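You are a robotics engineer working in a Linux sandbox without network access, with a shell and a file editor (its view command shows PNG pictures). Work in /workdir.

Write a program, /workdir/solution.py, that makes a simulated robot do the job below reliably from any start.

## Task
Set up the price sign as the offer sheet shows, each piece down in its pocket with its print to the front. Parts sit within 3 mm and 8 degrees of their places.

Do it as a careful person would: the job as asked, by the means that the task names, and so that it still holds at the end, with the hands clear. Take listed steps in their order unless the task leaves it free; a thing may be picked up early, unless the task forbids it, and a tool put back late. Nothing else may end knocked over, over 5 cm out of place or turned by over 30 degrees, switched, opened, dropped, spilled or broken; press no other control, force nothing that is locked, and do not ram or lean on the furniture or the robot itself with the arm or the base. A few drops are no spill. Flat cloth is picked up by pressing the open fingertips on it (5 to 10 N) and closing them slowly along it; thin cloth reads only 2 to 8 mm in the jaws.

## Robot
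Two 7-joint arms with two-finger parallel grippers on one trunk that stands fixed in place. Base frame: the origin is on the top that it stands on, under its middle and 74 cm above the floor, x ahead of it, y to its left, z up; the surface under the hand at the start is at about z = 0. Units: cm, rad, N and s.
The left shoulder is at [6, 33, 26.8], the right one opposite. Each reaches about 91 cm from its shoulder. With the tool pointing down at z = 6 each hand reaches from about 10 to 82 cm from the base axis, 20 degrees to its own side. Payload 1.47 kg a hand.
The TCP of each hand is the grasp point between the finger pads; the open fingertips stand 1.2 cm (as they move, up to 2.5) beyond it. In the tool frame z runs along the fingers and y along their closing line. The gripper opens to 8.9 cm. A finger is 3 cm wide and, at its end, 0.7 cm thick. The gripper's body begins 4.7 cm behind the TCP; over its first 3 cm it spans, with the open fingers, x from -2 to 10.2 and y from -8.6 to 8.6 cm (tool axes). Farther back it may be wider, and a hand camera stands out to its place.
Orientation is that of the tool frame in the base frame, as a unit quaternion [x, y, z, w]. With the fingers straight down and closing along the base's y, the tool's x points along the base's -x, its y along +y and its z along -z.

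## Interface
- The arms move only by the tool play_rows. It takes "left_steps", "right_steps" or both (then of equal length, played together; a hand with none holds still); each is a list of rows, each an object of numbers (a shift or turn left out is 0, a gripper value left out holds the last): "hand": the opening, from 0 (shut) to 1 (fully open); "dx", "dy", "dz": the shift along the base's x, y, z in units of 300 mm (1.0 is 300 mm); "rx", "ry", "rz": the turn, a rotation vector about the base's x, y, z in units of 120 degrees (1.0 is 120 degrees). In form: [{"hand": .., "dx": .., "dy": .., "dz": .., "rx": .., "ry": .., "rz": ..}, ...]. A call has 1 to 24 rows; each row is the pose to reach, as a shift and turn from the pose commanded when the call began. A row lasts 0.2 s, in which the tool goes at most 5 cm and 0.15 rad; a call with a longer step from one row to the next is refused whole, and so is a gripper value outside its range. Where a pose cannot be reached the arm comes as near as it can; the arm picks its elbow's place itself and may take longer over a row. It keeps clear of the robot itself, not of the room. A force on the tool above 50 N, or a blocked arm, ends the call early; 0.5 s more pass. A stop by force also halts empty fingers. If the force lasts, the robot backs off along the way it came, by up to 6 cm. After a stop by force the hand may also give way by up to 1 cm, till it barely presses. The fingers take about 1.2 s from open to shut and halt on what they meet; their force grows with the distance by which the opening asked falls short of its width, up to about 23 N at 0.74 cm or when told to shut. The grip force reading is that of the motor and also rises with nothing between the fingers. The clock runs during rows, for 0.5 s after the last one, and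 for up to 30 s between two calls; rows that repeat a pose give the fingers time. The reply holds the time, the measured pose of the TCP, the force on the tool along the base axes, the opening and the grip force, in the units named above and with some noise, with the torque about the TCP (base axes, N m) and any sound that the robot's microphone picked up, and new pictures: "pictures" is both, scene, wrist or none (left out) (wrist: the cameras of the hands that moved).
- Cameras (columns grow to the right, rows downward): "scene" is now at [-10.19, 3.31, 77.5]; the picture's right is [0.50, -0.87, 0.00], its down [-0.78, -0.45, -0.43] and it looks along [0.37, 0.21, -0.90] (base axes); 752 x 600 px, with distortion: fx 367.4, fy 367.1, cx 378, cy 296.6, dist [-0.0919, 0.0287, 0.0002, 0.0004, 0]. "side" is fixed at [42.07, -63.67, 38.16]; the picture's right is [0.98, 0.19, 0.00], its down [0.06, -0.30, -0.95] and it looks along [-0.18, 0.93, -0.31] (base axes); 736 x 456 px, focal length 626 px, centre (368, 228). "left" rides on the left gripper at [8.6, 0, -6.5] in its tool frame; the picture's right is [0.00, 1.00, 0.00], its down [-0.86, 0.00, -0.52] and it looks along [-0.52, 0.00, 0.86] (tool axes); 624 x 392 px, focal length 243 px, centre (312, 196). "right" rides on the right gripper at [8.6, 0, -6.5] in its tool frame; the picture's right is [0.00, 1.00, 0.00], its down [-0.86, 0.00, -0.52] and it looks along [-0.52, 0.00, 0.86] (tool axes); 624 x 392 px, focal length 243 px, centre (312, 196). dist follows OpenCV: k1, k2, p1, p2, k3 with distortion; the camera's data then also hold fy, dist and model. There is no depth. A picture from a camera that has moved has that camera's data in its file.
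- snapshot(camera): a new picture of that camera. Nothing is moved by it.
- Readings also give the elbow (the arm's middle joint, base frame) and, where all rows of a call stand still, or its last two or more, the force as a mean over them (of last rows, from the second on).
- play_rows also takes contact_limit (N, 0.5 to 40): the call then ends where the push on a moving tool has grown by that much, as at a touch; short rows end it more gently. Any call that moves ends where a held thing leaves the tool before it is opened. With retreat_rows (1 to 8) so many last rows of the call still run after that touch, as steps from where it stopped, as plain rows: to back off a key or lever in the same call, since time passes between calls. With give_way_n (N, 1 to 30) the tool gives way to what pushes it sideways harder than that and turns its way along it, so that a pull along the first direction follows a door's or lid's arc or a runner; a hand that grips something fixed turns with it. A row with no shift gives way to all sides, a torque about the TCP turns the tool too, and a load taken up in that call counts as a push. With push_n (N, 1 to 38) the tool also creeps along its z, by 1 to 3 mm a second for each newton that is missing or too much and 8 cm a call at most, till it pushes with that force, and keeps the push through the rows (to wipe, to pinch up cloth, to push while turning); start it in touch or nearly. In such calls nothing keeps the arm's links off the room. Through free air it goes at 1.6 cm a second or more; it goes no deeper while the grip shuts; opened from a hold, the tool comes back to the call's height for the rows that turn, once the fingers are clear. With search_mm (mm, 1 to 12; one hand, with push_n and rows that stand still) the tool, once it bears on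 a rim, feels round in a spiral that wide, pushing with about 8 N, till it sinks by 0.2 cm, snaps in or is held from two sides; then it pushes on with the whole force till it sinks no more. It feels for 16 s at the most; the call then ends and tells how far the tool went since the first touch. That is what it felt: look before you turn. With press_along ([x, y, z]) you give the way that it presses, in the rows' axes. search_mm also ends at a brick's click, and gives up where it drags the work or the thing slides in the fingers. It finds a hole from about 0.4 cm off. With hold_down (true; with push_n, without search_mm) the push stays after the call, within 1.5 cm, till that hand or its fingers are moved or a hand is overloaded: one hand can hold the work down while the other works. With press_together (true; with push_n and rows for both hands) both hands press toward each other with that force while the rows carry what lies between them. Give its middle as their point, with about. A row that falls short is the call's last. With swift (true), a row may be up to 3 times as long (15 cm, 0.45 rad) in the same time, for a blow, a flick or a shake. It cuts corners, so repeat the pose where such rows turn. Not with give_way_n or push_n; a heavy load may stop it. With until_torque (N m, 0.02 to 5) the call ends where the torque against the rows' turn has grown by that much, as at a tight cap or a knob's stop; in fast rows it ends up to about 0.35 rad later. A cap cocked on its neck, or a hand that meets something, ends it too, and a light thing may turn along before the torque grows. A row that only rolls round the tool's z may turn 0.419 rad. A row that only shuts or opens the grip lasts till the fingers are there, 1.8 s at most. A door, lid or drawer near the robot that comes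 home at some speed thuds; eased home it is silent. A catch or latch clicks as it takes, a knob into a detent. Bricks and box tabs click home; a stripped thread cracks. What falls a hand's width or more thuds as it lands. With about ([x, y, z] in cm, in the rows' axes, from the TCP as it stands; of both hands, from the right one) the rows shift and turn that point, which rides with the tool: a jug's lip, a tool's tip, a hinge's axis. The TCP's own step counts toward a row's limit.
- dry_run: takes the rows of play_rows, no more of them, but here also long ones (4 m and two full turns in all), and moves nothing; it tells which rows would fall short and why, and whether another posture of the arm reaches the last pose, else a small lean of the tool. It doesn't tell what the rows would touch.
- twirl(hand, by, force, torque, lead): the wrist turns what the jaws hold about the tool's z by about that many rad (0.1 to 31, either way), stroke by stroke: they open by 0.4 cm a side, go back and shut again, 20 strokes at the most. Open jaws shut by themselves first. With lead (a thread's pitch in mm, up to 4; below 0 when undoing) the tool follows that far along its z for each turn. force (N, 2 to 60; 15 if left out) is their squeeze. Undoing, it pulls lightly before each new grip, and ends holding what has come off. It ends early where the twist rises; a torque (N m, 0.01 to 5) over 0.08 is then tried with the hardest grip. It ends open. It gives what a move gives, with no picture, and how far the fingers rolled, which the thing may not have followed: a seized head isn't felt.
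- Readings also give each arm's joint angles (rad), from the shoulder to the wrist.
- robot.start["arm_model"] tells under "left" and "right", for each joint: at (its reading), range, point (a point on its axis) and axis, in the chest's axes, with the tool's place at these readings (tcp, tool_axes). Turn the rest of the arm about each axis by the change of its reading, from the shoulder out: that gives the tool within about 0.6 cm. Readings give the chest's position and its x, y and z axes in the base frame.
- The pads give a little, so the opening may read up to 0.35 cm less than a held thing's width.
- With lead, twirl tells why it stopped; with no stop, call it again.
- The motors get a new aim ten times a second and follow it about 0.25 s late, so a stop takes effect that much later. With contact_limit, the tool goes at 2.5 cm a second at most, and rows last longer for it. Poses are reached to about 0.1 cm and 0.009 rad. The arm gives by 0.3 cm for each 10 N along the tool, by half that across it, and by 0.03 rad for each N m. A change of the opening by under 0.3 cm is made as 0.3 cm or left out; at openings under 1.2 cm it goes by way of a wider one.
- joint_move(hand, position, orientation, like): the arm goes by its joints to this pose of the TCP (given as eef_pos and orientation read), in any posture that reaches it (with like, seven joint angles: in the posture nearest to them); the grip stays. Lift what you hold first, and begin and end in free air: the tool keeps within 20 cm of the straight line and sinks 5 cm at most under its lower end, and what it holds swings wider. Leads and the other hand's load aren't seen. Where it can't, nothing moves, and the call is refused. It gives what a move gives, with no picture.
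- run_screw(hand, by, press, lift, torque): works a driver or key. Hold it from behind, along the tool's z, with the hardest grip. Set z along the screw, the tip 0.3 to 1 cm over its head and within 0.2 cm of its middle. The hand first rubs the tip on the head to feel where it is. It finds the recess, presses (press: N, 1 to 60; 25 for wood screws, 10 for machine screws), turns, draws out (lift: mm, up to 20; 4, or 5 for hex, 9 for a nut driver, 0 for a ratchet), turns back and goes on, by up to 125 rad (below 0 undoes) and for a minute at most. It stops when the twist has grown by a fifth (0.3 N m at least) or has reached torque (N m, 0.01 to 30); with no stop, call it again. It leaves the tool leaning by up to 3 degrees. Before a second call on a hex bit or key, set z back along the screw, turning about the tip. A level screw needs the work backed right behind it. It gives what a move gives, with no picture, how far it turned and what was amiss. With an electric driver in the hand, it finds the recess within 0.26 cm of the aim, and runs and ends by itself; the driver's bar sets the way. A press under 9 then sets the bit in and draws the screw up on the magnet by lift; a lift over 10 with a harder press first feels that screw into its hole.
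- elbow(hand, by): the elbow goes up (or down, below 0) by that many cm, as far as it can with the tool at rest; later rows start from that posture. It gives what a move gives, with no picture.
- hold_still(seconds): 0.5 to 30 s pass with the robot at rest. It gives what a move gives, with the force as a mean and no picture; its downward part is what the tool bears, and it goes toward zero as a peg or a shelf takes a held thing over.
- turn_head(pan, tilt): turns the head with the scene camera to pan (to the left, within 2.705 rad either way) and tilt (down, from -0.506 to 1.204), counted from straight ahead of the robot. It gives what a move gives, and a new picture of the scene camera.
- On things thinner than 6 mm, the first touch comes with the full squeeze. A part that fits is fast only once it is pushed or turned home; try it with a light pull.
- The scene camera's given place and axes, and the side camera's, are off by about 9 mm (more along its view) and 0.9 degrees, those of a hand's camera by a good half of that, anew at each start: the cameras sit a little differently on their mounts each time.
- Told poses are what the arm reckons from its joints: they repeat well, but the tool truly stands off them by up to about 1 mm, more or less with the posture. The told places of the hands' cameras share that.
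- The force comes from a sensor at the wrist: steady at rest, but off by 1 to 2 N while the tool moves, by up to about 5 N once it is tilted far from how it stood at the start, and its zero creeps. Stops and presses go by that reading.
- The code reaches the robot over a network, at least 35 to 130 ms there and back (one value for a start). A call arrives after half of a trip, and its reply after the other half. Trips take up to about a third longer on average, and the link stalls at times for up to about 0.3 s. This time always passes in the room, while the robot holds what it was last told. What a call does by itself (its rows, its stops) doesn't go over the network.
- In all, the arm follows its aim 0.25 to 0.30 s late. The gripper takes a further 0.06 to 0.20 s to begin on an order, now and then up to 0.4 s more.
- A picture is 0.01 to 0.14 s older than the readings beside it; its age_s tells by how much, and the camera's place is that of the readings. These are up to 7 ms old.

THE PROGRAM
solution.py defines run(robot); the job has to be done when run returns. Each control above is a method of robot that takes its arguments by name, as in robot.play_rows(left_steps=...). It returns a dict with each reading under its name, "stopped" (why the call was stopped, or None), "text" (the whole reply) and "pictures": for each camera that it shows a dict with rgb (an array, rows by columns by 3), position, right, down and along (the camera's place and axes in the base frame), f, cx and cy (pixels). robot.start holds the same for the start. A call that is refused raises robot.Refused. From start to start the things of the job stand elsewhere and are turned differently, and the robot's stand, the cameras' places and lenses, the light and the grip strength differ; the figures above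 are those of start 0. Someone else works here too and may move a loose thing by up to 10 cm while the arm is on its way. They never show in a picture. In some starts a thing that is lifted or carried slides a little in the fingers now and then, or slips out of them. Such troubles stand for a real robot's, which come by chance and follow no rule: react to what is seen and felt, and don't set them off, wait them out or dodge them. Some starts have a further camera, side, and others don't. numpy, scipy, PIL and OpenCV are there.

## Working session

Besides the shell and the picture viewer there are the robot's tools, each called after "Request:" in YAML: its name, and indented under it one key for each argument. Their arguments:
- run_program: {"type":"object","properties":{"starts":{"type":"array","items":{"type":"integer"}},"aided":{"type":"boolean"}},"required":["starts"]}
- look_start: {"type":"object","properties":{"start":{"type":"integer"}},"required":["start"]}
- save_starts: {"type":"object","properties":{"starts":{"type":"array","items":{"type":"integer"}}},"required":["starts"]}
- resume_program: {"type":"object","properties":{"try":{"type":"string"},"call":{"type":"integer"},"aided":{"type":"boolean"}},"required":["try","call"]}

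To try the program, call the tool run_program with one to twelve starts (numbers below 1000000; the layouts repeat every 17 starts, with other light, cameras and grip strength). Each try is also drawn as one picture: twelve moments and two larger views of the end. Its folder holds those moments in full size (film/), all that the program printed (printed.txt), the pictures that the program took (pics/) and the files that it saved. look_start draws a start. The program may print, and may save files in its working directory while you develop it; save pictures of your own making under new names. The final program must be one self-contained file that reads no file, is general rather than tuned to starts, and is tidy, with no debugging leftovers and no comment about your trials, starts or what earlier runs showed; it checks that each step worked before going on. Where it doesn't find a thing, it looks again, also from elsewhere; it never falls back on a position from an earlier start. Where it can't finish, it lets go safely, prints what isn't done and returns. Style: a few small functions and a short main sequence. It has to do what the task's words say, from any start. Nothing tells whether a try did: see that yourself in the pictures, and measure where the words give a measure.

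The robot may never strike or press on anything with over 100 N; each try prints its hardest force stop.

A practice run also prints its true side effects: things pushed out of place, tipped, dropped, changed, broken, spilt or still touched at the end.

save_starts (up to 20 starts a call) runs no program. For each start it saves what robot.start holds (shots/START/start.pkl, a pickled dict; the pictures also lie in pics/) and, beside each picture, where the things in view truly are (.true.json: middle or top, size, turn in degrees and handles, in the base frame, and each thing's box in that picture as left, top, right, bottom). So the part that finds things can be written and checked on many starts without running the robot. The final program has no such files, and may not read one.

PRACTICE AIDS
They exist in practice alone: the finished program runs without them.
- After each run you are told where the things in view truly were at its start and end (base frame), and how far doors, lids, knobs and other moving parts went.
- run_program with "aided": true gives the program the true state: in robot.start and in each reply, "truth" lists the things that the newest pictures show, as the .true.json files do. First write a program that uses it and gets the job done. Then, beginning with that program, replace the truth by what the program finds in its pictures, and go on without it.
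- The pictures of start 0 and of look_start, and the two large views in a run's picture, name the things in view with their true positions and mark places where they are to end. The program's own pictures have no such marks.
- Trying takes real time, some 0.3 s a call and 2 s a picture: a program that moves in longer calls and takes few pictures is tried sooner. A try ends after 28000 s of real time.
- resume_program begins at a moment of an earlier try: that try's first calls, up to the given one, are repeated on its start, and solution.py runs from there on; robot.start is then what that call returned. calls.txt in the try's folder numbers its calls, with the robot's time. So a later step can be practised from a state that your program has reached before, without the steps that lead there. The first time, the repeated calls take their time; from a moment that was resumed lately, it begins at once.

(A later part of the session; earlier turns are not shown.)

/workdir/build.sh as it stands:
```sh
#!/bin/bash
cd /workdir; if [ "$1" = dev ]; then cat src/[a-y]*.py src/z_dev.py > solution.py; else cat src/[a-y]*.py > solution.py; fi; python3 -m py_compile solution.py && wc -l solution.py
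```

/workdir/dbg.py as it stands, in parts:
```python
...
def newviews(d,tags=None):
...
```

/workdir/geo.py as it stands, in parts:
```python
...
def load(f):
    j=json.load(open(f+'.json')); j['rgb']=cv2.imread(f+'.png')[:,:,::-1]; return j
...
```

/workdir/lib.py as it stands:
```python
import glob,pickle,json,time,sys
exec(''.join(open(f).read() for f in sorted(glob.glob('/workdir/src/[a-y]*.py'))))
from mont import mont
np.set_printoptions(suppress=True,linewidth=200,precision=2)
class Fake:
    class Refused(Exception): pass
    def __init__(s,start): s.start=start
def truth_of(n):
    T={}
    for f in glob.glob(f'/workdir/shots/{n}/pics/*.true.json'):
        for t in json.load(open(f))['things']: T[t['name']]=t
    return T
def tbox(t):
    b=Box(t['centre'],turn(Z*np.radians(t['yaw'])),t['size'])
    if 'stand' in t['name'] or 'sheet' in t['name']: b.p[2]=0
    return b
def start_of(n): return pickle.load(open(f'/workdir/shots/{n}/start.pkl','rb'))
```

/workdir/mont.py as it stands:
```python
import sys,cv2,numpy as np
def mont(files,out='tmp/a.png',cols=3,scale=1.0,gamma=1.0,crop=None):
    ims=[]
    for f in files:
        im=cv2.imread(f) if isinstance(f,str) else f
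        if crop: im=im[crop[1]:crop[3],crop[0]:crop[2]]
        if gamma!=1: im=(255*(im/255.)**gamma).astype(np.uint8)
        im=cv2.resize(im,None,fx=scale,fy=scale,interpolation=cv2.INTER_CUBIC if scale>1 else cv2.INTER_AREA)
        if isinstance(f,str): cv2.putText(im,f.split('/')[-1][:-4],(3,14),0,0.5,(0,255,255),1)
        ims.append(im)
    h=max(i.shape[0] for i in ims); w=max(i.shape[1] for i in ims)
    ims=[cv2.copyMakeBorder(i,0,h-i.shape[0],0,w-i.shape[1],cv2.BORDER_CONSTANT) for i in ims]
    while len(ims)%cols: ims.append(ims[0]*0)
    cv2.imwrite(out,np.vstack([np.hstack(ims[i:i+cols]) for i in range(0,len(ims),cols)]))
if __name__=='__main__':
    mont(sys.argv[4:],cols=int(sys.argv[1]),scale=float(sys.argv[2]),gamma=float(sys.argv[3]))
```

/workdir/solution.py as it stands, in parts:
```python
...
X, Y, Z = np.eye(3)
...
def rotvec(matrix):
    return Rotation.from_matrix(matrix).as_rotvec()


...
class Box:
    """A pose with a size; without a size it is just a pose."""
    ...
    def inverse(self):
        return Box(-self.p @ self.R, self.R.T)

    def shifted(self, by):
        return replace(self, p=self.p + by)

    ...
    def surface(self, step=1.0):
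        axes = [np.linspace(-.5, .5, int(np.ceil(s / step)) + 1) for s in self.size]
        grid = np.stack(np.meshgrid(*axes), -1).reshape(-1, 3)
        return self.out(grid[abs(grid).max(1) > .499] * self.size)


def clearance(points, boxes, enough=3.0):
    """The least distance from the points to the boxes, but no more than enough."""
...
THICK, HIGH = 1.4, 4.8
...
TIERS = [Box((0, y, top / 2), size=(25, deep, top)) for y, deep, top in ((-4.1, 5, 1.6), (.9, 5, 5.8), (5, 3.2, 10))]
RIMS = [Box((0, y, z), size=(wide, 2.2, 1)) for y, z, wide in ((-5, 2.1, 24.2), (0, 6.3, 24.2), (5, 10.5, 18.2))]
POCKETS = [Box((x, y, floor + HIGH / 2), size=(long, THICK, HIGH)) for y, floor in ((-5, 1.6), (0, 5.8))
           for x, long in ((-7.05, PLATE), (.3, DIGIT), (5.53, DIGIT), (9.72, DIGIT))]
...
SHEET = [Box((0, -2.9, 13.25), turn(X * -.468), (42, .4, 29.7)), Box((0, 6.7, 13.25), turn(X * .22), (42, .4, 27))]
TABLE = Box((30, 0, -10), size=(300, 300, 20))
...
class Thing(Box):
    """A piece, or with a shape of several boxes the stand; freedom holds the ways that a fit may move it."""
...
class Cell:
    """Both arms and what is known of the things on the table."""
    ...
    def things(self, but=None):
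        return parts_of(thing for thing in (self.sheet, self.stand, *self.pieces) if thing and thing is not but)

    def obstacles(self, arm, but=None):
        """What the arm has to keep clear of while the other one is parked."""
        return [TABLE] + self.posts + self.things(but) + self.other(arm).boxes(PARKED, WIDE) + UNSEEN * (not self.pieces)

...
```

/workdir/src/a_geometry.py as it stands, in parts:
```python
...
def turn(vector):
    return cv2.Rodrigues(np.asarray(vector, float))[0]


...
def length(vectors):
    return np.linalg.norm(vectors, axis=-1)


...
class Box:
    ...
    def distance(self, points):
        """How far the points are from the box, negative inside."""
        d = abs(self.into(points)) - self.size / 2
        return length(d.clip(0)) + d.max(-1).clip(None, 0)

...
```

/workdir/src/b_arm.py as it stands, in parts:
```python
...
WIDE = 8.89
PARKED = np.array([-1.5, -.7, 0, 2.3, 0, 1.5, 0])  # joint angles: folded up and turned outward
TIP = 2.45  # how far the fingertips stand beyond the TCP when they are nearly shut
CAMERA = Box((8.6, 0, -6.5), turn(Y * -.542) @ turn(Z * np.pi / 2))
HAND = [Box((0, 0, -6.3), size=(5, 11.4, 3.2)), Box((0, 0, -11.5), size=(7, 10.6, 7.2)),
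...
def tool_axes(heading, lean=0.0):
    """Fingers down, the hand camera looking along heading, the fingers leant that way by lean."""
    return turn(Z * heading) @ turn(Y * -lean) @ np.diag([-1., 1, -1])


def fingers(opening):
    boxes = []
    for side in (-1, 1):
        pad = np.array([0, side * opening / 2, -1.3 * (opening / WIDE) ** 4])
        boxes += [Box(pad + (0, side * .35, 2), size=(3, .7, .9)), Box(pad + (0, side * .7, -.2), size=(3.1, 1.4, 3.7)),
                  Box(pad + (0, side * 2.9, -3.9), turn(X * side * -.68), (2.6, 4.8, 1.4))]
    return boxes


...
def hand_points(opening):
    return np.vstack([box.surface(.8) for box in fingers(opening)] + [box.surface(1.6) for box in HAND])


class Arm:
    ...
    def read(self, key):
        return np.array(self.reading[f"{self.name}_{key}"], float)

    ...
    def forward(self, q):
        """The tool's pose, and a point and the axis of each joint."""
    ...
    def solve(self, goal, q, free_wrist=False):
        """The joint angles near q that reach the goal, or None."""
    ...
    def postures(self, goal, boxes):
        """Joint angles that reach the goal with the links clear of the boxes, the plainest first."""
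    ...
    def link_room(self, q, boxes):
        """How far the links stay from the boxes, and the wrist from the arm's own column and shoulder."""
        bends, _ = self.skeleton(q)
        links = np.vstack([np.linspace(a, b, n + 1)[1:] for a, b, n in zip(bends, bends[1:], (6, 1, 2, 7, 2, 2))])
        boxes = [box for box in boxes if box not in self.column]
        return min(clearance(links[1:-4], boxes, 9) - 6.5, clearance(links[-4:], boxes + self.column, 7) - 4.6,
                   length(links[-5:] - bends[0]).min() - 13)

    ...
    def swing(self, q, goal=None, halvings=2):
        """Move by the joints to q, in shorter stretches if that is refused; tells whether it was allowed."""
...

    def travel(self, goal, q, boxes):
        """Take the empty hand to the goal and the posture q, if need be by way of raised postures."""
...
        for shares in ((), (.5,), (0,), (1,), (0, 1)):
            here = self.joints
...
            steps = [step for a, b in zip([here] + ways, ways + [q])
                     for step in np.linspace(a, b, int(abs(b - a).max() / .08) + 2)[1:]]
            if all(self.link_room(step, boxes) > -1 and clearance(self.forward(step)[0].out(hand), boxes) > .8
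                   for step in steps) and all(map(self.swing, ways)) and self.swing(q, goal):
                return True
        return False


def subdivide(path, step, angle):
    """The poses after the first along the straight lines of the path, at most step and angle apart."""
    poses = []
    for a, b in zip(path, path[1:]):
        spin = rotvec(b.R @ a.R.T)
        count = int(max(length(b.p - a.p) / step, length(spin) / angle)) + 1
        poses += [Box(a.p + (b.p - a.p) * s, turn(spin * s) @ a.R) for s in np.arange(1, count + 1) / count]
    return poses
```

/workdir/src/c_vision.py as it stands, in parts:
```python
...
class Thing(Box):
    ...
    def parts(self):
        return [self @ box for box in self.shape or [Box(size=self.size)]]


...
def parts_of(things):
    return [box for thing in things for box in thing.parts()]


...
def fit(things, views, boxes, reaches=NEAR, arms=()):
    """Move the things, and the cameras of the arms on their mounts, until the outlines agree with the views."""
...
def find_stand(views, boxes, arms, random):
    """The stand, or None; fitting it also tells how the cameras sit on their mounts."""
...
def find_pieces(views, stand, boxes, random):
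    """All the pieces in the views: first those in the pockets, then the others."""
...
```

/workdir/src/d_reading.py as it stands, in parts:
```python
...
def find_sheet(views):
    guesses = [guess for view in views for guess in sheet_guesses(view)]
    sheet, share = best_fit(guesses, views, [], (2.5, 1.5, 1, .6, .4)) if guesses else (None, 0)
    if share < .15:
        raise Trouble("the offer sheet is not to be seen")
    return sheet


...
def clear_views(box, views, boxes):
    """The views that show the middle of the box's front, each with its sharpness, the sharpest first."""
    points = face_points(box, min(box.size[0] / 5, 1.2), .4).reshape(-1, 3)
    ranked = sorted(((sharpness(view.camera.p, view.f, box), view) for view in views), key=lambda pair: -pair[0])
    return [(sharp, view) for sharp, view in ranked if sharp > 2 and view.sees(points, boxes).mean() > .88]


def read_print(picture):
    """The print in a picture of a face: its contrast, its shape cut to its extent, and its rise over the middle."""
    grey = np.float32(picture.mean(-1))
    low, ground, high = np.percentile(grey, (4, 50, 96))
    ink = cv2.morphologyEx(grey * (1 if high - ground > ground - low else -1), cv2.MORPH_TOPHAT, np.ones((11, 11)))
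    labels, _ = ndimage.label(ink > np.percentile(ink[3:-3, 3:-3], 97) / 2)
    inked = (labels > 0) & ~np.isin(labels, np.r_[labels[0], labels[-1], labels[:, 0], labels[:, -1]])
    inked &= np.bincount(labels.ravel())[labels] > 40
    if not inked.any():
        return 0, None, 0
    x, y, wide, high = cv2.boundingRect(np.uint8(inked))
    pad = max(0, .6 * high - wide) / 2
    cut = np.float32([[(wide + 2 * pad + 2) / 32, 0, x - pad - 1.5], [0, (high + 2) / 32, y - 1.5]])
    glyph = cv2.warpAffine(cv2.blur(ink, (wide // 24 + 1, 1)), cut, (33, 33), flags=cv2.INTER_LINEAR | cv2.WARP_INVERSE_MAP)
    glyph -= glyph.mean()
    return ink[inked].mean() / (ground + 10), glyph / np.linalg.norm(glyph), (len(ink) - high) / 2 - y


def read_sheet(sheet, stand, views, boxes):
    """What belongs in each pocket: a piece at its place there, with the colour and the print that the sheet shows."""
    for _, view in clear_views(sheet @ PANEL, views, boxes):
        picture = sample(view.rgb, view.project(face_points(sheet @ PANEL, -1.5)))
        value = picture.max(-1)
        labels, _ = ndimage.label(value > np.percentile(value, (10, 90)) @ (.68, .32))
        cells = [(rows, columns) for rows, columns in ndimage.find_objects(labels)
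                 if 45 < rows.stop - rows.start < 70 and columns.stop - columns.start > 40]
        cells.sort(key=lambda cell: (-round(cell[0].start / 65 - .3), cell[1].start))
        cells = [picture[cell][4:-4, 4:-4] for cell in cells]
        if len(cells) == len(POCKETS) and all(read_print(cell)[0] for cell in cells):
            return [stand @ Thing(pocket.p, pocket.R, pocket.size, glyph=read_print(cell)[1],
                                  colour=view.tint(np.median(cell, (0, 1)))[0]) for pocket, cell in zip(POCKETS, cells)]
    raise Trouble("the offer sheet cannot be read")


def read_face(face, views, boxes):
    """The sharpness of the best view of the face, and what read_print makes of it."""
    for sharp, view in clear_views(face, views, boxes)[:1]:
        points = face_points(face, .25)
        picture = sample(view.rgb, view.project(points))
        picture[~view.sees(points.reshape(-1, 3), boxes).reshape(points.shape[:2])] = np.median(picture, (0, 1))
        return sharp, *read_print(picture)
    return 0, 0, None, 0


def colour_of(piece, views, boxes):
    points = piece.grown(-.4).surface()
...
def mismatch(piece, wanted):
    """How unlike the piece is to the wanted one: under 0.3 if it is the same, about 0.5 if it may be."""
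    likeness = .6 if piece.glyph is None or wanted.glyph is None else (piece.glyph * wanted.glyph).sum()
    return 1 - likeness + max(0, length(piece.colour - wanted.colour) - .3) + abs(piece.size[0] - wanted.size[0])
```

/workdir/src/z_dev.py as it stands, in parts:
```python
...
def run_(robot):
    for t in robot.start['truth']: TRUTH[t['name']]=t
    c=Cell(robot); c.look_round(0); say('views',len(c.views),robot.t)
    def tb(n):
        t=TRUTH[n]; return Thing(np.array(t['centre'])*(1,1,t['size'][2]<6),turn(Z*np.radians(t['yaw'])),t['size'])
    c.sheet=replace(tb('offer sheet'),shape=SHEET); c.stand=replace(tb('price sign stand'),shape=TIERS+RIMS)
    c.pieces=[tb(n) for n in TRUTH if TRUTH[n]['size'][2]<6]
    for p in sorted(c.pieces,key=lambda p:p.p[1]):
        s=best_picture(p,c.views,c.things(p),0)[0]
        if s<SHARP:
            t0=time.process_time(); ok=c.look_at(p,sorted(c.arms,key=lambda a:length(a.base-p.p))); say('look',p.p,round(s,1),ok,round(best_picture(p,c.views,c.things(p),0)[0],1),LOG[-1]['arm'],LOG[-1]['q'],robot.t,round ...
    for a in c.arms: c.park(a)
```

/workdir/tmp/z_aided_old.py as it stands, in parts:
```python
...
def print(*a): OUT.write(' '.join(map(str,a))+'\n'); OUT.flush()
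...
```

```bash
cd /workdir && cat > t14.py <<'E'
from dbg import *
import lib
ORDER=['juice plate','number four block','number seven block','number five block','cola plate','number two block','number eight block','number zero block','offer header']
D=[]
got=[]; orig=lib.read_print
def spy(p): got.append(p.copy()); return orig(p)
lib.read_print=spy
for d in sys.argv[1:]:
    c,views,T,L=newviews(d); S=[v for v in views if v.e['tag']=='look_round'][:14]
    s=find_sheet(S); sheet=s.parts(); stand=find_stand(S,sheet,c.arms,c.random); pieces=find_pieces(S,stand,sheet+c.posts,c.random); fit([stand]+pieces,views,sheet,(.4,.3,.3),c.arms)
    W=read_sheet(s,stand,S,parts_of([stand]+pieces)); cells=got[-9:]; F=[]
    for p in pieces:
        k=min((k for k in T if T[k]['size'][2]==4.8),key=lambda k:length(T[k]['centre']-p.p)); t=tbox(T[k])
        if p.R[:,0]@t.R[:,0]<0: p.R=turn(Z*np.pi)@p.R
        B=sheet+parts_of(o for o in [stand]+pieces if o is not p)
        for sh,v in clear_views(p,views,B):
            read_face(p,[v],B); F.append((k,sh,got[-1]))
    D.append((cells,F))
pickle.dump(D,open('tmp/faces.pkl','wb'))
E
export OMP_NUM_THREADS=1; timeout 300 python3 -u t14.py runs/008_start0 runs/008_start5 runs/008_start8; cat > t15.py <<'E'
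from lib import *
ORDER=['juice plate','number four block','number seven block','number five block','cola plate','number two block','number eight block','number zero block','offer header']
D=pickle.load(open('tmp/faces.pkl','rb'))
def rp(picture,border,padf,hp,sm,N=24):
    grey = np.float32(picture.mean(-1))
    low, ground, high = np.percentile(grey, (4, 50, 96))
    ink = cv2.morphologyEx(grey * (1 if high - ground > ground - low else -1), cv2.MORPH_TOPHAT, np.ones((19, 19)))
    labels, _ = ndimage.label(ink > np.percentile(ink[3:-3, 3:-3], 97) / 2)
    inked = (labels > 0) & ~np.isin(labels, np.r_[labels[0], labels[-1], labels[:, 0], labels[:, -1]])
    inked &= np.bincount(labels.ravel())[labels] > 40
    if not inked.any(): return None
    x, y, wide, high = cv2.boundingRect(np.uint8(inked))
    g=cv2.resize(ink[y-border:y+high+border,x-border:x+wide+border],(N,N),interpolation=cv2.INTER_AREA)
    if sm: g=ndimage.gaussian_filter(g,sm)
    if hp: g=g-ndimage.gaussian_filter(g,hp)
    g=g-g.mean(); return g/np.linalg.norm(g)
for args in[(1,0,0,0),(0,0,0,0),(0,0,0,1),(0,0,4,0),(0,0,4,1),(0,0,3,1.5),(0,0,0,(.5,2)),(0,0,4,(.7,2))]:
    out=[]
    for lo,hi in((2,3),(3,4),(4,20)):
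        own=[];mar=[];dis=[];none=0
        for cells,F in D:
            C=[rp(c,*args) for c in cells]
            for k,sh,p in F:
                if not lo<=sh<hi or 'block' not in k: continue
                g=rp(p,*args)
                if g is None: none+=1; continue
                m={o:(g*c).sum() for o,c in zip(ORDER,C) if 'block' in o}
                if k in m: own.append(m.pop(k)); mar.append(own[-1]-max(m.values()))
                else: dis.append(max(m.values()))
        out.append('n%d/%d own %.2f/%.2f mar %.2f/%.2f dis %.2f'%(len(own),none,min(own),np.median(own),min(mar),np.percentile(mar,20),max(dis+[0])))
    print(args,' | '.join(out))
E
python3 t15.py
```

```text
(1, 0, 0, 0) n17/10 own 0.62/0.88 mar 0.02/0.11 dis 0.61 | n8/0 own 0.82/0.91 mar 0.12/0.14 dis 0.00 | n22/0 own 0.87/0.95 mar 0.04/0.12 dis 0.75
(0, 0, 0, 0) n17/10 own 0.46/0.84 mar 0.04/0.14 dis 0.55 | n8/0 own 0.80/0.89 mar 0.17/0.23 dis 0.00 | n22/0 own 0.86/0.94 mar 0.09/0.18 dis 0.63
(0, 0, 0, 1) n17/10 own 0.40/0.86 mar -0.06/0.15 dis 0.59 | n8/0 own 0.79/0.90 mar 0.18/0.25 dis 0.00 | n22/0 own 0.87/0.94 mar 0.09/0.20 dis 0.58
(0, 0, 4, 0) n17/10 own 0.57/0.84 mar -0.04/0.08 dis 0.54 | n8/0 own 0.81/0.89 mar 0.16/0.20 dis 0.00 | n22/0 own 0.85/0.94 mar 0.09/0.16 dis 0.77
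(0, 0, 4, 1) n17/10 own 0.59/0.87 mar 0.00/0.09 dis 0.52 | n8/0 own 0.85/0.91 mar 0.17/0.22 dis 0.00 | n22/0 own 0.88/0.95 mar 0.09/0.17 dis 0.76
(0, 0, 3, 1.5) n17/10 own 0.61/0.87 mar 0.00/0.08 dis 0.54 | n8/0 own 0.86/0.91 mar 0.16/0.23 dis 0.00 | n22/0 own 0.88/0.96 mar 0.09/0.17 dis 0.77
(0, 0, 0, (0.5, 2)) n17/10 own 0.40/0.83 mar -0.01/0.18 dis 0.61 | n8/0 own 0.79/0.88 mar 0.21/0.29 dis 0.00 | n22/0 own 0.85/0.93 mar 0.10/0.22 dis 0.56
(0, 0, 4, (0.7, 2)) n17/10 own 0.53/0.84 mar -0.01/0.10 dis 0.48 | n8/0 own 0.82/0.89 mar 0.21/0.26 dis 0.00 | n22/0 own 0.87/0.96 mar 0.11/0.20 dis 0.75
```

```bash
cd /workdir
python3 - <<'E'
s=open('src/d_reading.py').read()
old=s[s.index("def read_print("):s.index("def read_sheet(")]
new='''def read_print(picture):
    """The print in a picture of a face: its contrast, its shape cut to its extent, and its rise over the middle."""
    grey = np.float32(picture.mean(-1))
    low, ground, high = np.percentile(grey, (4, 50, 96))
    ink = cv2.morphologyEx(grey * (1 if high - ground > ground - low else -1), cv2.MORPH_TOPHAT, np.ones((19, 19)))
    full = np.percentile(ink[3:-3, 3:-3], 97)
    labels, _ = ndimage.label(ink > full / 2)
    inked = (labels > 0) & ~np.isin(labels, np.r_[labels[0], labels[-1], labels[:, 0], labels[:, -1]])
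    x, y, wide, high = cv2.boundingRect(np.uint8(inked & (np.bincount(labels.ravel())[labels] > 40)))
    if high < 20:
        return full / (ground + 10), None, 0
    glyph = ndimage.gaussian_filter(cv2.resize(ink[y:y + high, x:x + wide], (24, 24), interpolation=cv2.INTER_AREA), 1)
    glyph -= glyph.mean()
    return full / (ground + 10), glyph / np.linalg.norm(glyph), (len(ink) - high) / 2 - y


'''
s=s.replace(old,new)
s=s.replace("all(read_print(cell)[0] for cell in cells)","all(read_print(cell)[1] is not None for cell in cells)")
s=s.replace('''    return 1 - likeness + max(0, length(piece.colour - wanted.colour) - .3) + abs(piece.size[0] - wanted.size[0])
''','''    hues = [thing.colour / max(length(thing.colour), .4) for thing in (piece, wanted)]
    return 1 - likeness + 2 * max(0, length(hues[0] - hues[1]) - .35) + abs(piece.size[0] - wanted.size[0])
''').replace('''"""How unlike the piece is to the wanted one: under 0.3 if it is the same, about 0.5 if it may be."""
    likeness = .6 if''','''"""How unlike the piece is to the wanted one: near 0 if it is the same, 0.3 if unread print may make it so."""
    likeness = .7 if''')
s=s.replace('''    return 0, 0, None, 0


def colour_of''','''    return 0, .25, None, 0


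def colour_of''').replace('"""The sharpness of the best view of the face, and what read_print makes of it."""','"""The sharpness of the best view of the face and what read_print makes of it; an unseen face may be printed."""')
open('src/d_reading.py','w').write(s)

s=open('src/b_arm.py').read()
s=s.replace("TIP = 2.45  # how far the fingertips stand beyond the TCP when they are nearly shut\n","")
s=s.replace('''def fingers(opening):
    boxes = []
    for side in (-1, 1):
        pad = np.array([0, side * opening / 2, -1.3 * (opening / WIDE) ** 4])
        boxes += [Box(pad + (0, side * .35, 2), size=(3, .7, .9)), Box(pad + (0, side * .7, -.2), size=(3.1, 1.4, 3.7)),
                  Box(pad + (0, side * 2.9, -3.9), turn(X * side * -.68), (2.6, 4.8, 1.4))]
''','''def fingertip(opening):
    """How far the fingertips stand beyond the TCP."""
    return np.sqrt(5.5 ** 2 - (opening / 2 - .9) ** 2) - 3.02


def fingers(opening):
    boxes = []
    for side in (-1, 1):
        tip = np.array([0, side * opening / 2, fingertip(opening)])
        boxes += [Box(tip + (0, side * .35, -.45), size=(3, .7, .9)), Box(tip + (0, side * .7, -2.65), size=(3.1, 1.4, 3.7)),
                  Box(tip + (0, side * 2.9, -6.35), turn(X * side * -.68), (2.6, 4.8, 1.4))]
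''')
old=s[s.index("    def travel("):s.index("def subdivide")]
new='''    def travel(self, goal, q, boxes):
        """Take the empty hand to the goal and the posture q, if need be by way of raised postures."""
        hand, boxes = hand_points(self.opening), boxes + [TABLE.shifted(Z * HIGH)]

        def room(step):
            return min(self.link_room(step, boxes) + 1, clearance(self.forward(step)[0].out(hand), boxes) - .8)

        for shares in ((), (.5,), (0,), (1,), (0, 1)):
            here, least = self.joints, min(0, room(self.joints) - .1)
            ways = [np.r_[way[0] + .7 * way[2], -.5, 0, 2.1, way[4:]] for way in (here + (q - here) * s for s in shares)]
            steps = [step for a, b in zip([here] + ways, ways + [q]) for step in np.linspace(a, b, int(abs(b - a).max() / .08) + 2)]
            if all(room(step) > least * (index < 4) for index, step in enumerate(steps)) and all(map(self.swing, ways)):
                if self.swing(q, goal):
                    return True
                if abs(self.joints - q).max() < .5:
                    break
        return False

    def can_follow(self, q, path, boxes):
        """Whether the arm, starting from q, gets through the poses with its links clear and its wrist unwound."""
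        for pose in subdivide(path, 5, .25):
            last, q = q, self.solve(pose, q)
            if q is None or abs(q[6]) > 2.9 or abs(q - last).max() > .8 or self.link_room(q, boxes) < 0:
                return False
        return True


'''
s=s.replace(old,new)
open('src/b_arm.py','w').write(s)
E
cat > src/e_planning.py <<'E'


# ---------------------------------------------------------------- planning a move

ABOVE = 3.5  # a carried piece halts this far over its place


def upward(box):
    """The box's own axis that points up the most, with its sign."""
    return np.round(box.R[2] / abs(box.R[2]).max() * .5001)


def height(box):
    return abs(box.R[2]) @ box.size


@dataclass(eq=False)
class Grasp:
    """The tool's pose in a piece's axes: as the hand comes to it, and once the fingers have squared it up."""
    meet: Box
    hold: Box
    width: float
    opening: float
    style: tuple
    cost: float


def grasps(piece):
    """The ways to take the piece from above, the plainest first."""
    found = []
    for across in np.eye(3)[(piece.size < 5) & (abs(piece.R[2]) < .72)]:
        up = upward(Box(R=piece.R * (1 - across)))
        along = np.cross(across, up)
        width, half, top = across @ piece.size, abs(along) @ piece.size / 2, abs(up) @ piece.size / 2
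        offsets = {0, half / 2, -half / 2, half - 1.6, 1.6 - half} if half > 4 else {0}
        for flip, lean, roll in itertools.product((0, np.pi), np.radians(range(-60, 61, 15)), (0, .17, -.17, .35, -.35)):
            R = np.c_[along, across, up] @ tool_axes(flip, lean)
            lowest = .25 + 1.5 * abs(np.sin(lean)) - top
            for offset, level, play in itertools.product(offsets, {max(lowest, h) for h in (min(.2, top - 2.2), .2, top - 1.3)}, (2, 1.2)):
                hold = Box(along * offset + up * level - R[:, 2] * fingertip(width), R)
                pivot = Box(up * (top + level) / 2)
                cost = 2 * lean ** 2 + 8 * abs(roll) + .1 * abs(offset) + .3 * abs(level - .2) + .3 * (width - play)
                if level < top + .2 and (width == THICK or not roll):
                    found.append(Grasp(pivot @ Box(R=turn(along * roll)) @ pivot.inverse() @ hold, hold, width,
                                       round(width + play, 1), (*across, flip, lean, roll), cost))
    return sorted(found, key=lambda grasp: grasp.cost)


def hand_room(tool, opening, boxes):
    """How far the hand stays from the boxes on its way straight down to the pose."""
    points = tool.out(hand_points(opening))
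    return clearance(np.vstack([points + Z * rise for rise in (0, 1.3, 3, 5, 8)]), boxes, 1)


def routes(start, goal, things):
    """Paths for a piece from the start to over the goal: the short, low ones that pass over few things first."""
    hover, found = goal.shifted(Z * ABOVE), []
    aside = np.cross(Z, goal.p - start.p + 1e-3)
    quaternion = Rotation.from_matrix(goal.R @ start.R.T).as_quat(canonical=True)
    short = 2 * np.arctan2(quaternion[2], quaternion[3])
    tilt = rotvec(turn(Z * -short) @ goal.R @ start.R.T)
    for bulge in (0, 8, -8, 16, -16, 26, -26):
        middle = (start.p + goal.p) / 2 + aside / length(aside) * bulge
        track = np.vstack([np.linspace(start.p, middle, 8), np.linspace(middle, goal.p, 8)[1:]])
        crossed = np.mean([clearance(Box(point).out(Z[None]) * (1, 1, 0) + Z, things, 6) < 2 + start.size[0] / 4 for point in track[1:-2]])
        for level, yaw, early in itertools.product((5, 9, 13.5, 18.5), (short, short - np.sign(short) * 2 * np.pi), (.5, 0, 1)):
            if abs(yaw) > 5:
                continue
            low = max(level + height(start) / 2 - 1.5, start.p[2] + 2.5)
            levels = np.interp(range(15), (0, 7, 14), (low, max(low, level + height(goal) / 2 - 1.5), max(low, hover.p[2], level + height(goal) / 2 - 1.5)))
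            cost = length(np.diff(track, axis=0)).sum() / 40 + 3 * crossed + level / 8 + abs(yaw) / 4 + abs(early - .5)
            found.append((cost, np.c_[track[:, :2], levels], np.interp(range(15), (0, 7, 14), (0, early, 1)), yaw))
    for _, track, shares, yaw in sorted(found, key=lambda route: route[0]):
        yield [Box(point, turn(Z * yaw * share) @ turn(tilt * share) @ start.R) for point, share in zip(track, shares)] + [hover]


def plans(piece, goals, arms, obstacles, things):
    """Ways to move the piece to one of the goals, the best first: arm, posture, grasp, goal and the tool's path."""
    options, boxes = grasps(piece), {arm: obstacles(arm, piece) for arm in arms}

    @functools.cache
    def pick_room(arm, grasp):
        return hand_room(piece @ grasp.meet, grasp.opening, boxes[arm] + [piece]) if (piece @ grasp.meet).R[2, 2] < -.45 else -1

    @functools.cache
    def pick_postures(arm, grasp):
        pick = piece @ grasp.meet
        overhead = over(pick, piece, 8)
        raised = (arm.solve(overhead, q) for q in arm.postures(pick, boxes[arm]))
        return list(itertools.islice((q for q in raised if q is not None and arm.can_follow(q, [overhead, pick], boxes[arm])), 2))

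    def ways(goal):
        for margin in (.45, .15):
            tried = set()
            for grasp, arm in itertools.product(options, sorted(arms, key=lambda arm: length(arm.base - .7 * piece.p - .3 * goal.p))):
                place = goal @ grasp.hold
                if (place.R[2, 2] > -.48 or abs(place.R[2, 1]) > .1 or (arm, grasp.style) in tried
                        or length(arm.base - piece.p) > 85 or pick_room(arm, grasp) < margin
                        or hand_room(place, round(grasp.width + 1, 1), boxes[arm] + [goal]) < margin):
                    continue
                tried.add((arm, grasp.style))
                if pick_postures(arm, grasp) and next(arm.postures(place, boxes[arm]), None) is not None:
                    yield from itertools.islice(carries(arm, pick_postures(arm, grasp), grasp, goal), 1)

    def carries(arm, postures, grasp, goal):
        pick, place = piece @ grasp.meet, goal @ grasp.hold
        load = np.vstack([hand_points(grasp.width), (grasp.hold.inverse() @ Box(size=piece.size)).surface()])
        paths = ([pose @ grasp.hold for pose in route] for route in routes(pick @ grasp.hold.inverse() @ Box(size=piece.size), goal, things))
        free = (path for path in paths if all(clearance(pose.out(load), boxes[arm]) > 1 for pose in path[::-1]))
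        for path, q in itertools.product(itertools.islice(free, 1), postures):
            pass
        for path in itertools.islice(free, 12):
            for q in postures:
                if arm.can_follow(q, [over(pick, piece, 8), pick, *path, place], boxes[arm]):
                    yield arm, q, grasp, goal, path

    for goal in goals:
        yield from itertools.islice(ways(goal), 5)


def over(tool, piece, by):
    """The tool's pose raised until its fingertips are that far above the piece."""
    return tool.shifted(Z * (piece.p[2] + height(piece) / 2 + by - tool.out(hand_points(THICK))[:, 2].min()))
E
python3 - <<'E'
s=open('/workdir/src/e_planning.py').read()
s=s.replace('''        for path, q in itertools.product(itertools.islice(free, 1), postures):
            pass
''','')
open('/workdir/src/e_planning.py','w').write(s)
E
cat > t16.py <<'E'
from dbg import *
ORDER=['juice plate','number four block','number seven block','number five block','cola plate','number two block','number eight block','number zero block','offer header']
def world(n):
    T=truth_of(n); c=Cell(Fake(start_of(n)))
    def tb(k): b=tbox(T[k]); return Thing(b.p,b.R,b.size)
    c.sheet=replace(tb('offer sheet'),shape=SHEET); c.stand=replace(tb('price sign stand'),shape=TIERS+RIMS)
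    P={k:tb(k) for k in T if T[k]['size'][2]<6}; c.pieces=list(P.values()); return c,P
if __name__=='__main__':
  for n in map(int,sys.argv[1:]):
    c,P=world(n); out=[]
    for k,pk in zip(ORDER,POCKETS):
        if k not in P: out.append(k+' unknown'); continue
        p=P[k]; goal=c.stand@pk; t0=time.time(); pl=next(plans(p,[goal],c.arms,c.obstacles,c.things(p)),None); dt=time.time()-t0
        if pl is None: out.append('NONE %s %s %.0fs'%(k,p.p[:2],dt))
        else:
            arm,q,g,_,path=pl
            if g.cost>.2 or dt>2 or abs(q[4])>1.3: out.append('%s %s %s lean %d roll %d cost %.1f q5 %.1f z %.0f %.0fs'%(k.replace('number ','')[:5],p.p[:2].round(),arm.name[0],np.degrees(g.style[4]),np.degrees(g.style[5]),g.cost,q[4],path[7].p[2],dt))
        p.p,p.R=goal.p,goal.R
    print(n,' | '.join(out),flush=True)
E
export OMP_NUM_THREADS=1; (timeout 400 python3 -u t16.py 0 1 2 3 4 5 6 7 > tmp/o1.txt 2>&1 & timeout 400 python3 -u t16.py 8 9 10 11 12 13 14 15 16 > tmp/o2.txt 2>&1; wait); cat tmp/o1.txt tmp/o2.txt
```

```text
0 NONE number five block [ 10.9 -14. ] 22s | NONE number zero block [44.9 12.5] 30s | offer [19. 42.] l lean 0 roll 0 cost -0.2 q5 2.9 z 17 1s
1 seven [  8. -18.] r lean 0 roll 0 cost -0.2 q5 -3.0 z 9 0s | NONE number five block [ 35.6 -13.3] 47s | eight [  2. -17.] r lean 0 roll 0 cost -0.2 q5 -2.9 z 13 1s | NONE number zero block [21.1  3.8] 31s
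2 juice [  6. -10.] r lean 14 roll 0 cost -0.0 q5 -3.0 z 12 0s | four  [ 20. -38.] r lean 0 roll 0 cost -0.2 q5 -3.0 z 9 1s | NONE number five block [ 22.2 -12.3] 32s | NONE number zero block [ 17.3 -23.4] 20s
3 NONE number five block [12.1 -4.3] 24s | NONE number zero block [46.5 -6.2] 31s
4 NONE number five block [ 18.3 -12.6] 58s | two b [ 41. -16.] r lean 29 roll 0 cost 0.4 q5 0.5 z 12 1s | eight [  8. -18.] r lean 0 roll 0 cost -0.2 q5 3.0 z 13 0s | NONE number zero block [ 40.1 -30.6] 33s
8 NONE number five block [ 22.4 -36.3] 26s | cola  [39.  1.] r lean 0 roll 0 cost -0.2 q5 3.0 z 13 0s | NONE number zero block [ 20.8 -17.9] 33s
9 NONE number five block [ 16.1 -16.8] 31s | NONE number zero block [ 44.6 -17.2] 62s
10 NONE number five block [ 44.4 -22.5] 38s | NONE number zero block [ 12.9 -12.3] 54s
11 NONE number five block [  9.  -50.7] 29s | two b [  0. -23.] r lean -14 roll 0 cost -0.0 q5 -3.0 z 12 1s | NONE number zero block [ 27.6 -31.9] 23s
12 juice [24. 19.] r lean -45 roll 0 cost 1.9 q5 1.8 z 9 9s | NONE number five block [ 42.8 -13.1] 33s | eight [ 11. -16.] r lean 0 roll 0 cost -0.2 q5 2.9 z 13 0s | NONE number zero block [ 34.5 -36. ] 41s
```

```bash
cd /workdir && python3 - <<'E'
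s=open('src/e_planning.py').read()
old=s[s.index("def routes("):]
new='''def over(tool, piece, by):
    """The tool's pose raised until its fingertips are that far above the piece."""
    return tool.shifted(Z * (piece.p[2] + height(piece) / 2 + by - tool.out(hand_points(THICK))[:, 2].min()))


def routes(start, goal, things):
    """Paths for a piece from the start to over the goal: the short, low ones that pass over few things first."""
    hover, aside, found = goal.shifted(Z * ABOVE), np.cross(Z, goal.p - start.p + 1e-3), []
    quaternion = Rotation.from_matrix(goal.R @ start.R.T).as_quat(canonical=True)
    short = 2 * np.arctan2(quaternion[2], quaternion[3])
    tilt = rotvec(turn(Z * -short) @ goal.R @ start.R.T)
    yaws = [yaw for yaw in short + np.array([0, 2, -2]) * np.pi if abs(yaw) < 5]
    for bulge in (0, 8, -8, 16, -16, 26, -26):
        middle = (start.p + goal.p) / 2 + aside / length(aside) * bulge
        track = np.vstack([np.linspace(start.p, middle, 8), np.linspace(middle, goal.p, 8)[1:]]) * (1, 1, 0)
        crossed = np.mean(np.min([box.distance(track[1:-2] + Z) for box in things], 0) < 2 + start.size[0] / 4)
        for gap, yaw, early in itertools.product((3, 7, 12, 17), yaws, (.5, 0, 1)):
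            first = max(gap + height(start) / 2, start.p[2] + 2.5)
            second = max(first, gap + height(goal) / 2)
            levels = np.interp(range(15), (0, 7, 14), (first, second, max(second, hover.p[2] + 2.5)))
            cost = length(np.diff(track, axis=0)).sum() / 40 + 3 * crossed + gap / 8 + abs(yaw) / 4 + abs(early - .5)
            found.append((cost, track + np.outer(levels, Z), np.interp(range(15), (0, 7, 14), (0, early, 1)), yaw))
    for _, track, shares, yaw in sorted(found, key=lambda route: route[0]):
        yield [Box(point, turn(Z * yaw * share) @ turn(tilt * share) @ start.R) for point, share in zip(track, shares)] + [hover]


class Planner:
    """Finds ways to move one piece; boxes holds each arm's obstacles, things what stands on the table."""

    def __init__(self, piece, boxes, things):
        self.piece, self.boxes, self.things, self.grasps = piece, boxes, things, grasps(piece)
        self.pick_room, self.pick_postures = functools.cache(self.pick_room), functools.cache(self.pick_postures)

    def pick_room(self, arm, grasp):
        pick = self.piece @ grasp.meet
        return hand_room(pick, grasp.opening, self.boxes[arm] + [self.piece]) if pick.R[2, 2] < -.45 else -1

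    def pick_postures(self, arm, grasp):
        """Postures high over the piece from which the arm can come down to the grasp."""
        pick = self.piece @ grasp.meet
        path = [over(pick, self.piece, 8), pick]
        raised = (arm.solve(path[0], q) for q in arm.postures(pick, self.boxes[arm]))
        return list(itertools.islice((q for q in raised if q is not None and arm.can_follow(q, path, self.boxes[arm])), 2))

    def carry(self, arm, postures, grasp, goal):
        """A posture and the tool's path from it to over the goal, or None."""
        pick, place, boxes = self.piece @ grasp.meet, goal @ grasp.hold, self.boxes[arm]
        if not postures or next(arm.postures(place, boxes), None) is None:
            return None
        held = grasp.hold.inverse() @ Box(size=self.piece.size)
        load = np.vstack([hand_points(grasp.width), held.surface()])
        paths = ([pose @ grasp.hold for pose in route] for route in routes(pick @ held, goal, self.things))
        free = (path for path in paths if all(clearance(pose.out(load), boxes) > 1 for pose in path[-2::-1]))
        for path in itertools.islice(free, 12):
            for q in postures:
                if arm.can_follow(q, [over(pick, self.piece, 8), pick, *path, place], boxes):
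                    return q, path
        return None

    def plans(self, goal):
        """Arm, grasp, posture and path for each way to the goal: first the plain ones with room to spare."""
        arms = sorted(self.boxes, key=lambda arm: length(arm.base - .7 * self.piece.p - .3 * goal.p))
        for margin, dearest, twist in ((.45, 1.3, 1.8), (.45, 9, 9), (.15, 9, 9)):
            tried = set()
            for grasp, arm in itertools.product(self.grasps, arms):
                place = goal @ grasp.hold
                if (grasp.cost > dearest or place.R[2, 2] > -.48 or abs(place.R[2, 1]) > .1 or (arm, grasp.style) in tried
                        or length(arm.base - self.piece.p) > 85 or self.pick_room(arm, grasp) < margin
                        or hand_room(place, round(grasp.width + 1, 1), self.boxes[arm] + [goal]) < margin):
                    continue
                tried.add((arm, grasp.style))
                way = self.carry(arm, [q for q in self.pick_postures(arm, grasp) if abs(q[4]) < twist], grasp, goal)
                if way:
                    yield arm, grasp, *way
'''
s=s.replace(old,new)
open('src/e_planning.py','w').write(s)
s=open('t16.py').read()
s=s.replace("next(plans(p,[goal],c.arms,c.obstacles,c.things(p)),None)","next(Planner(p,{a:c.obstacles(a,p) for a in c.arms},c.things(p)).plans(goal),None)").replace("arm,q,g,_,path=pl","arm,g,q,path=pl")
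open('t16.py','w').write(s)
E
export OMP_NUM_THREADS=1; (timeout 400 python3 -u t16.py 0 1 2 3 4 5 6 7 > tmp/o1.txt 2>&1 & timeout 400 python3 -u t16.py 8 9 10 11 12 13 14 15 16 > tmp/o2.txt 2>&1; wait); cat tmp/o1.txt tmp/o2.txt
```

```text
0 zero  [45. 12.] l lean 0 roll 9 cost 1.2 q5 0.1 z 8 1s
1 eight [  2. -17.] r lean -29 roll 0 cost 0.4 q5 -0.5 z 12 1s
2 
3 
4 two b [ 41. -16.] r lean 29 roll 0 cost 0.4 q5 0.5 z 8 0s
5 four  [43. -6.] r lean 0 roll 9 cost 1.5 q5 0.1 z 18 2s | seven [45.  2.] l lean 14 roll 0 cost 0.2 q5 -0.1 z 18 0s
6 offer [42. 12.] l lean 0 roll -20 cost 2.9 q5 0.2 z 18 9s
7 five  [ 43. -14.] l lean -14 roll 0 cost 0.2 q5 -0.1 z 9 0s
8 
9 
10 
11 five  [  9. -51.] r lean 45 roll 0 cost 1.1 q5 0.3 z 11 4s | two b [  0. -23.] r lean 29 roll 0 cost 0.4 q5 -0.2 z 12 1s
12 juice [24. 19.] r lean -45 roll 0 cost 1.9 q5 1.8 z 8 6s
13 two b [  8. -18.] r lean -29 roll 0 cost 0.4 q5 0.5 z 12 1s
14 
15 
16 
```

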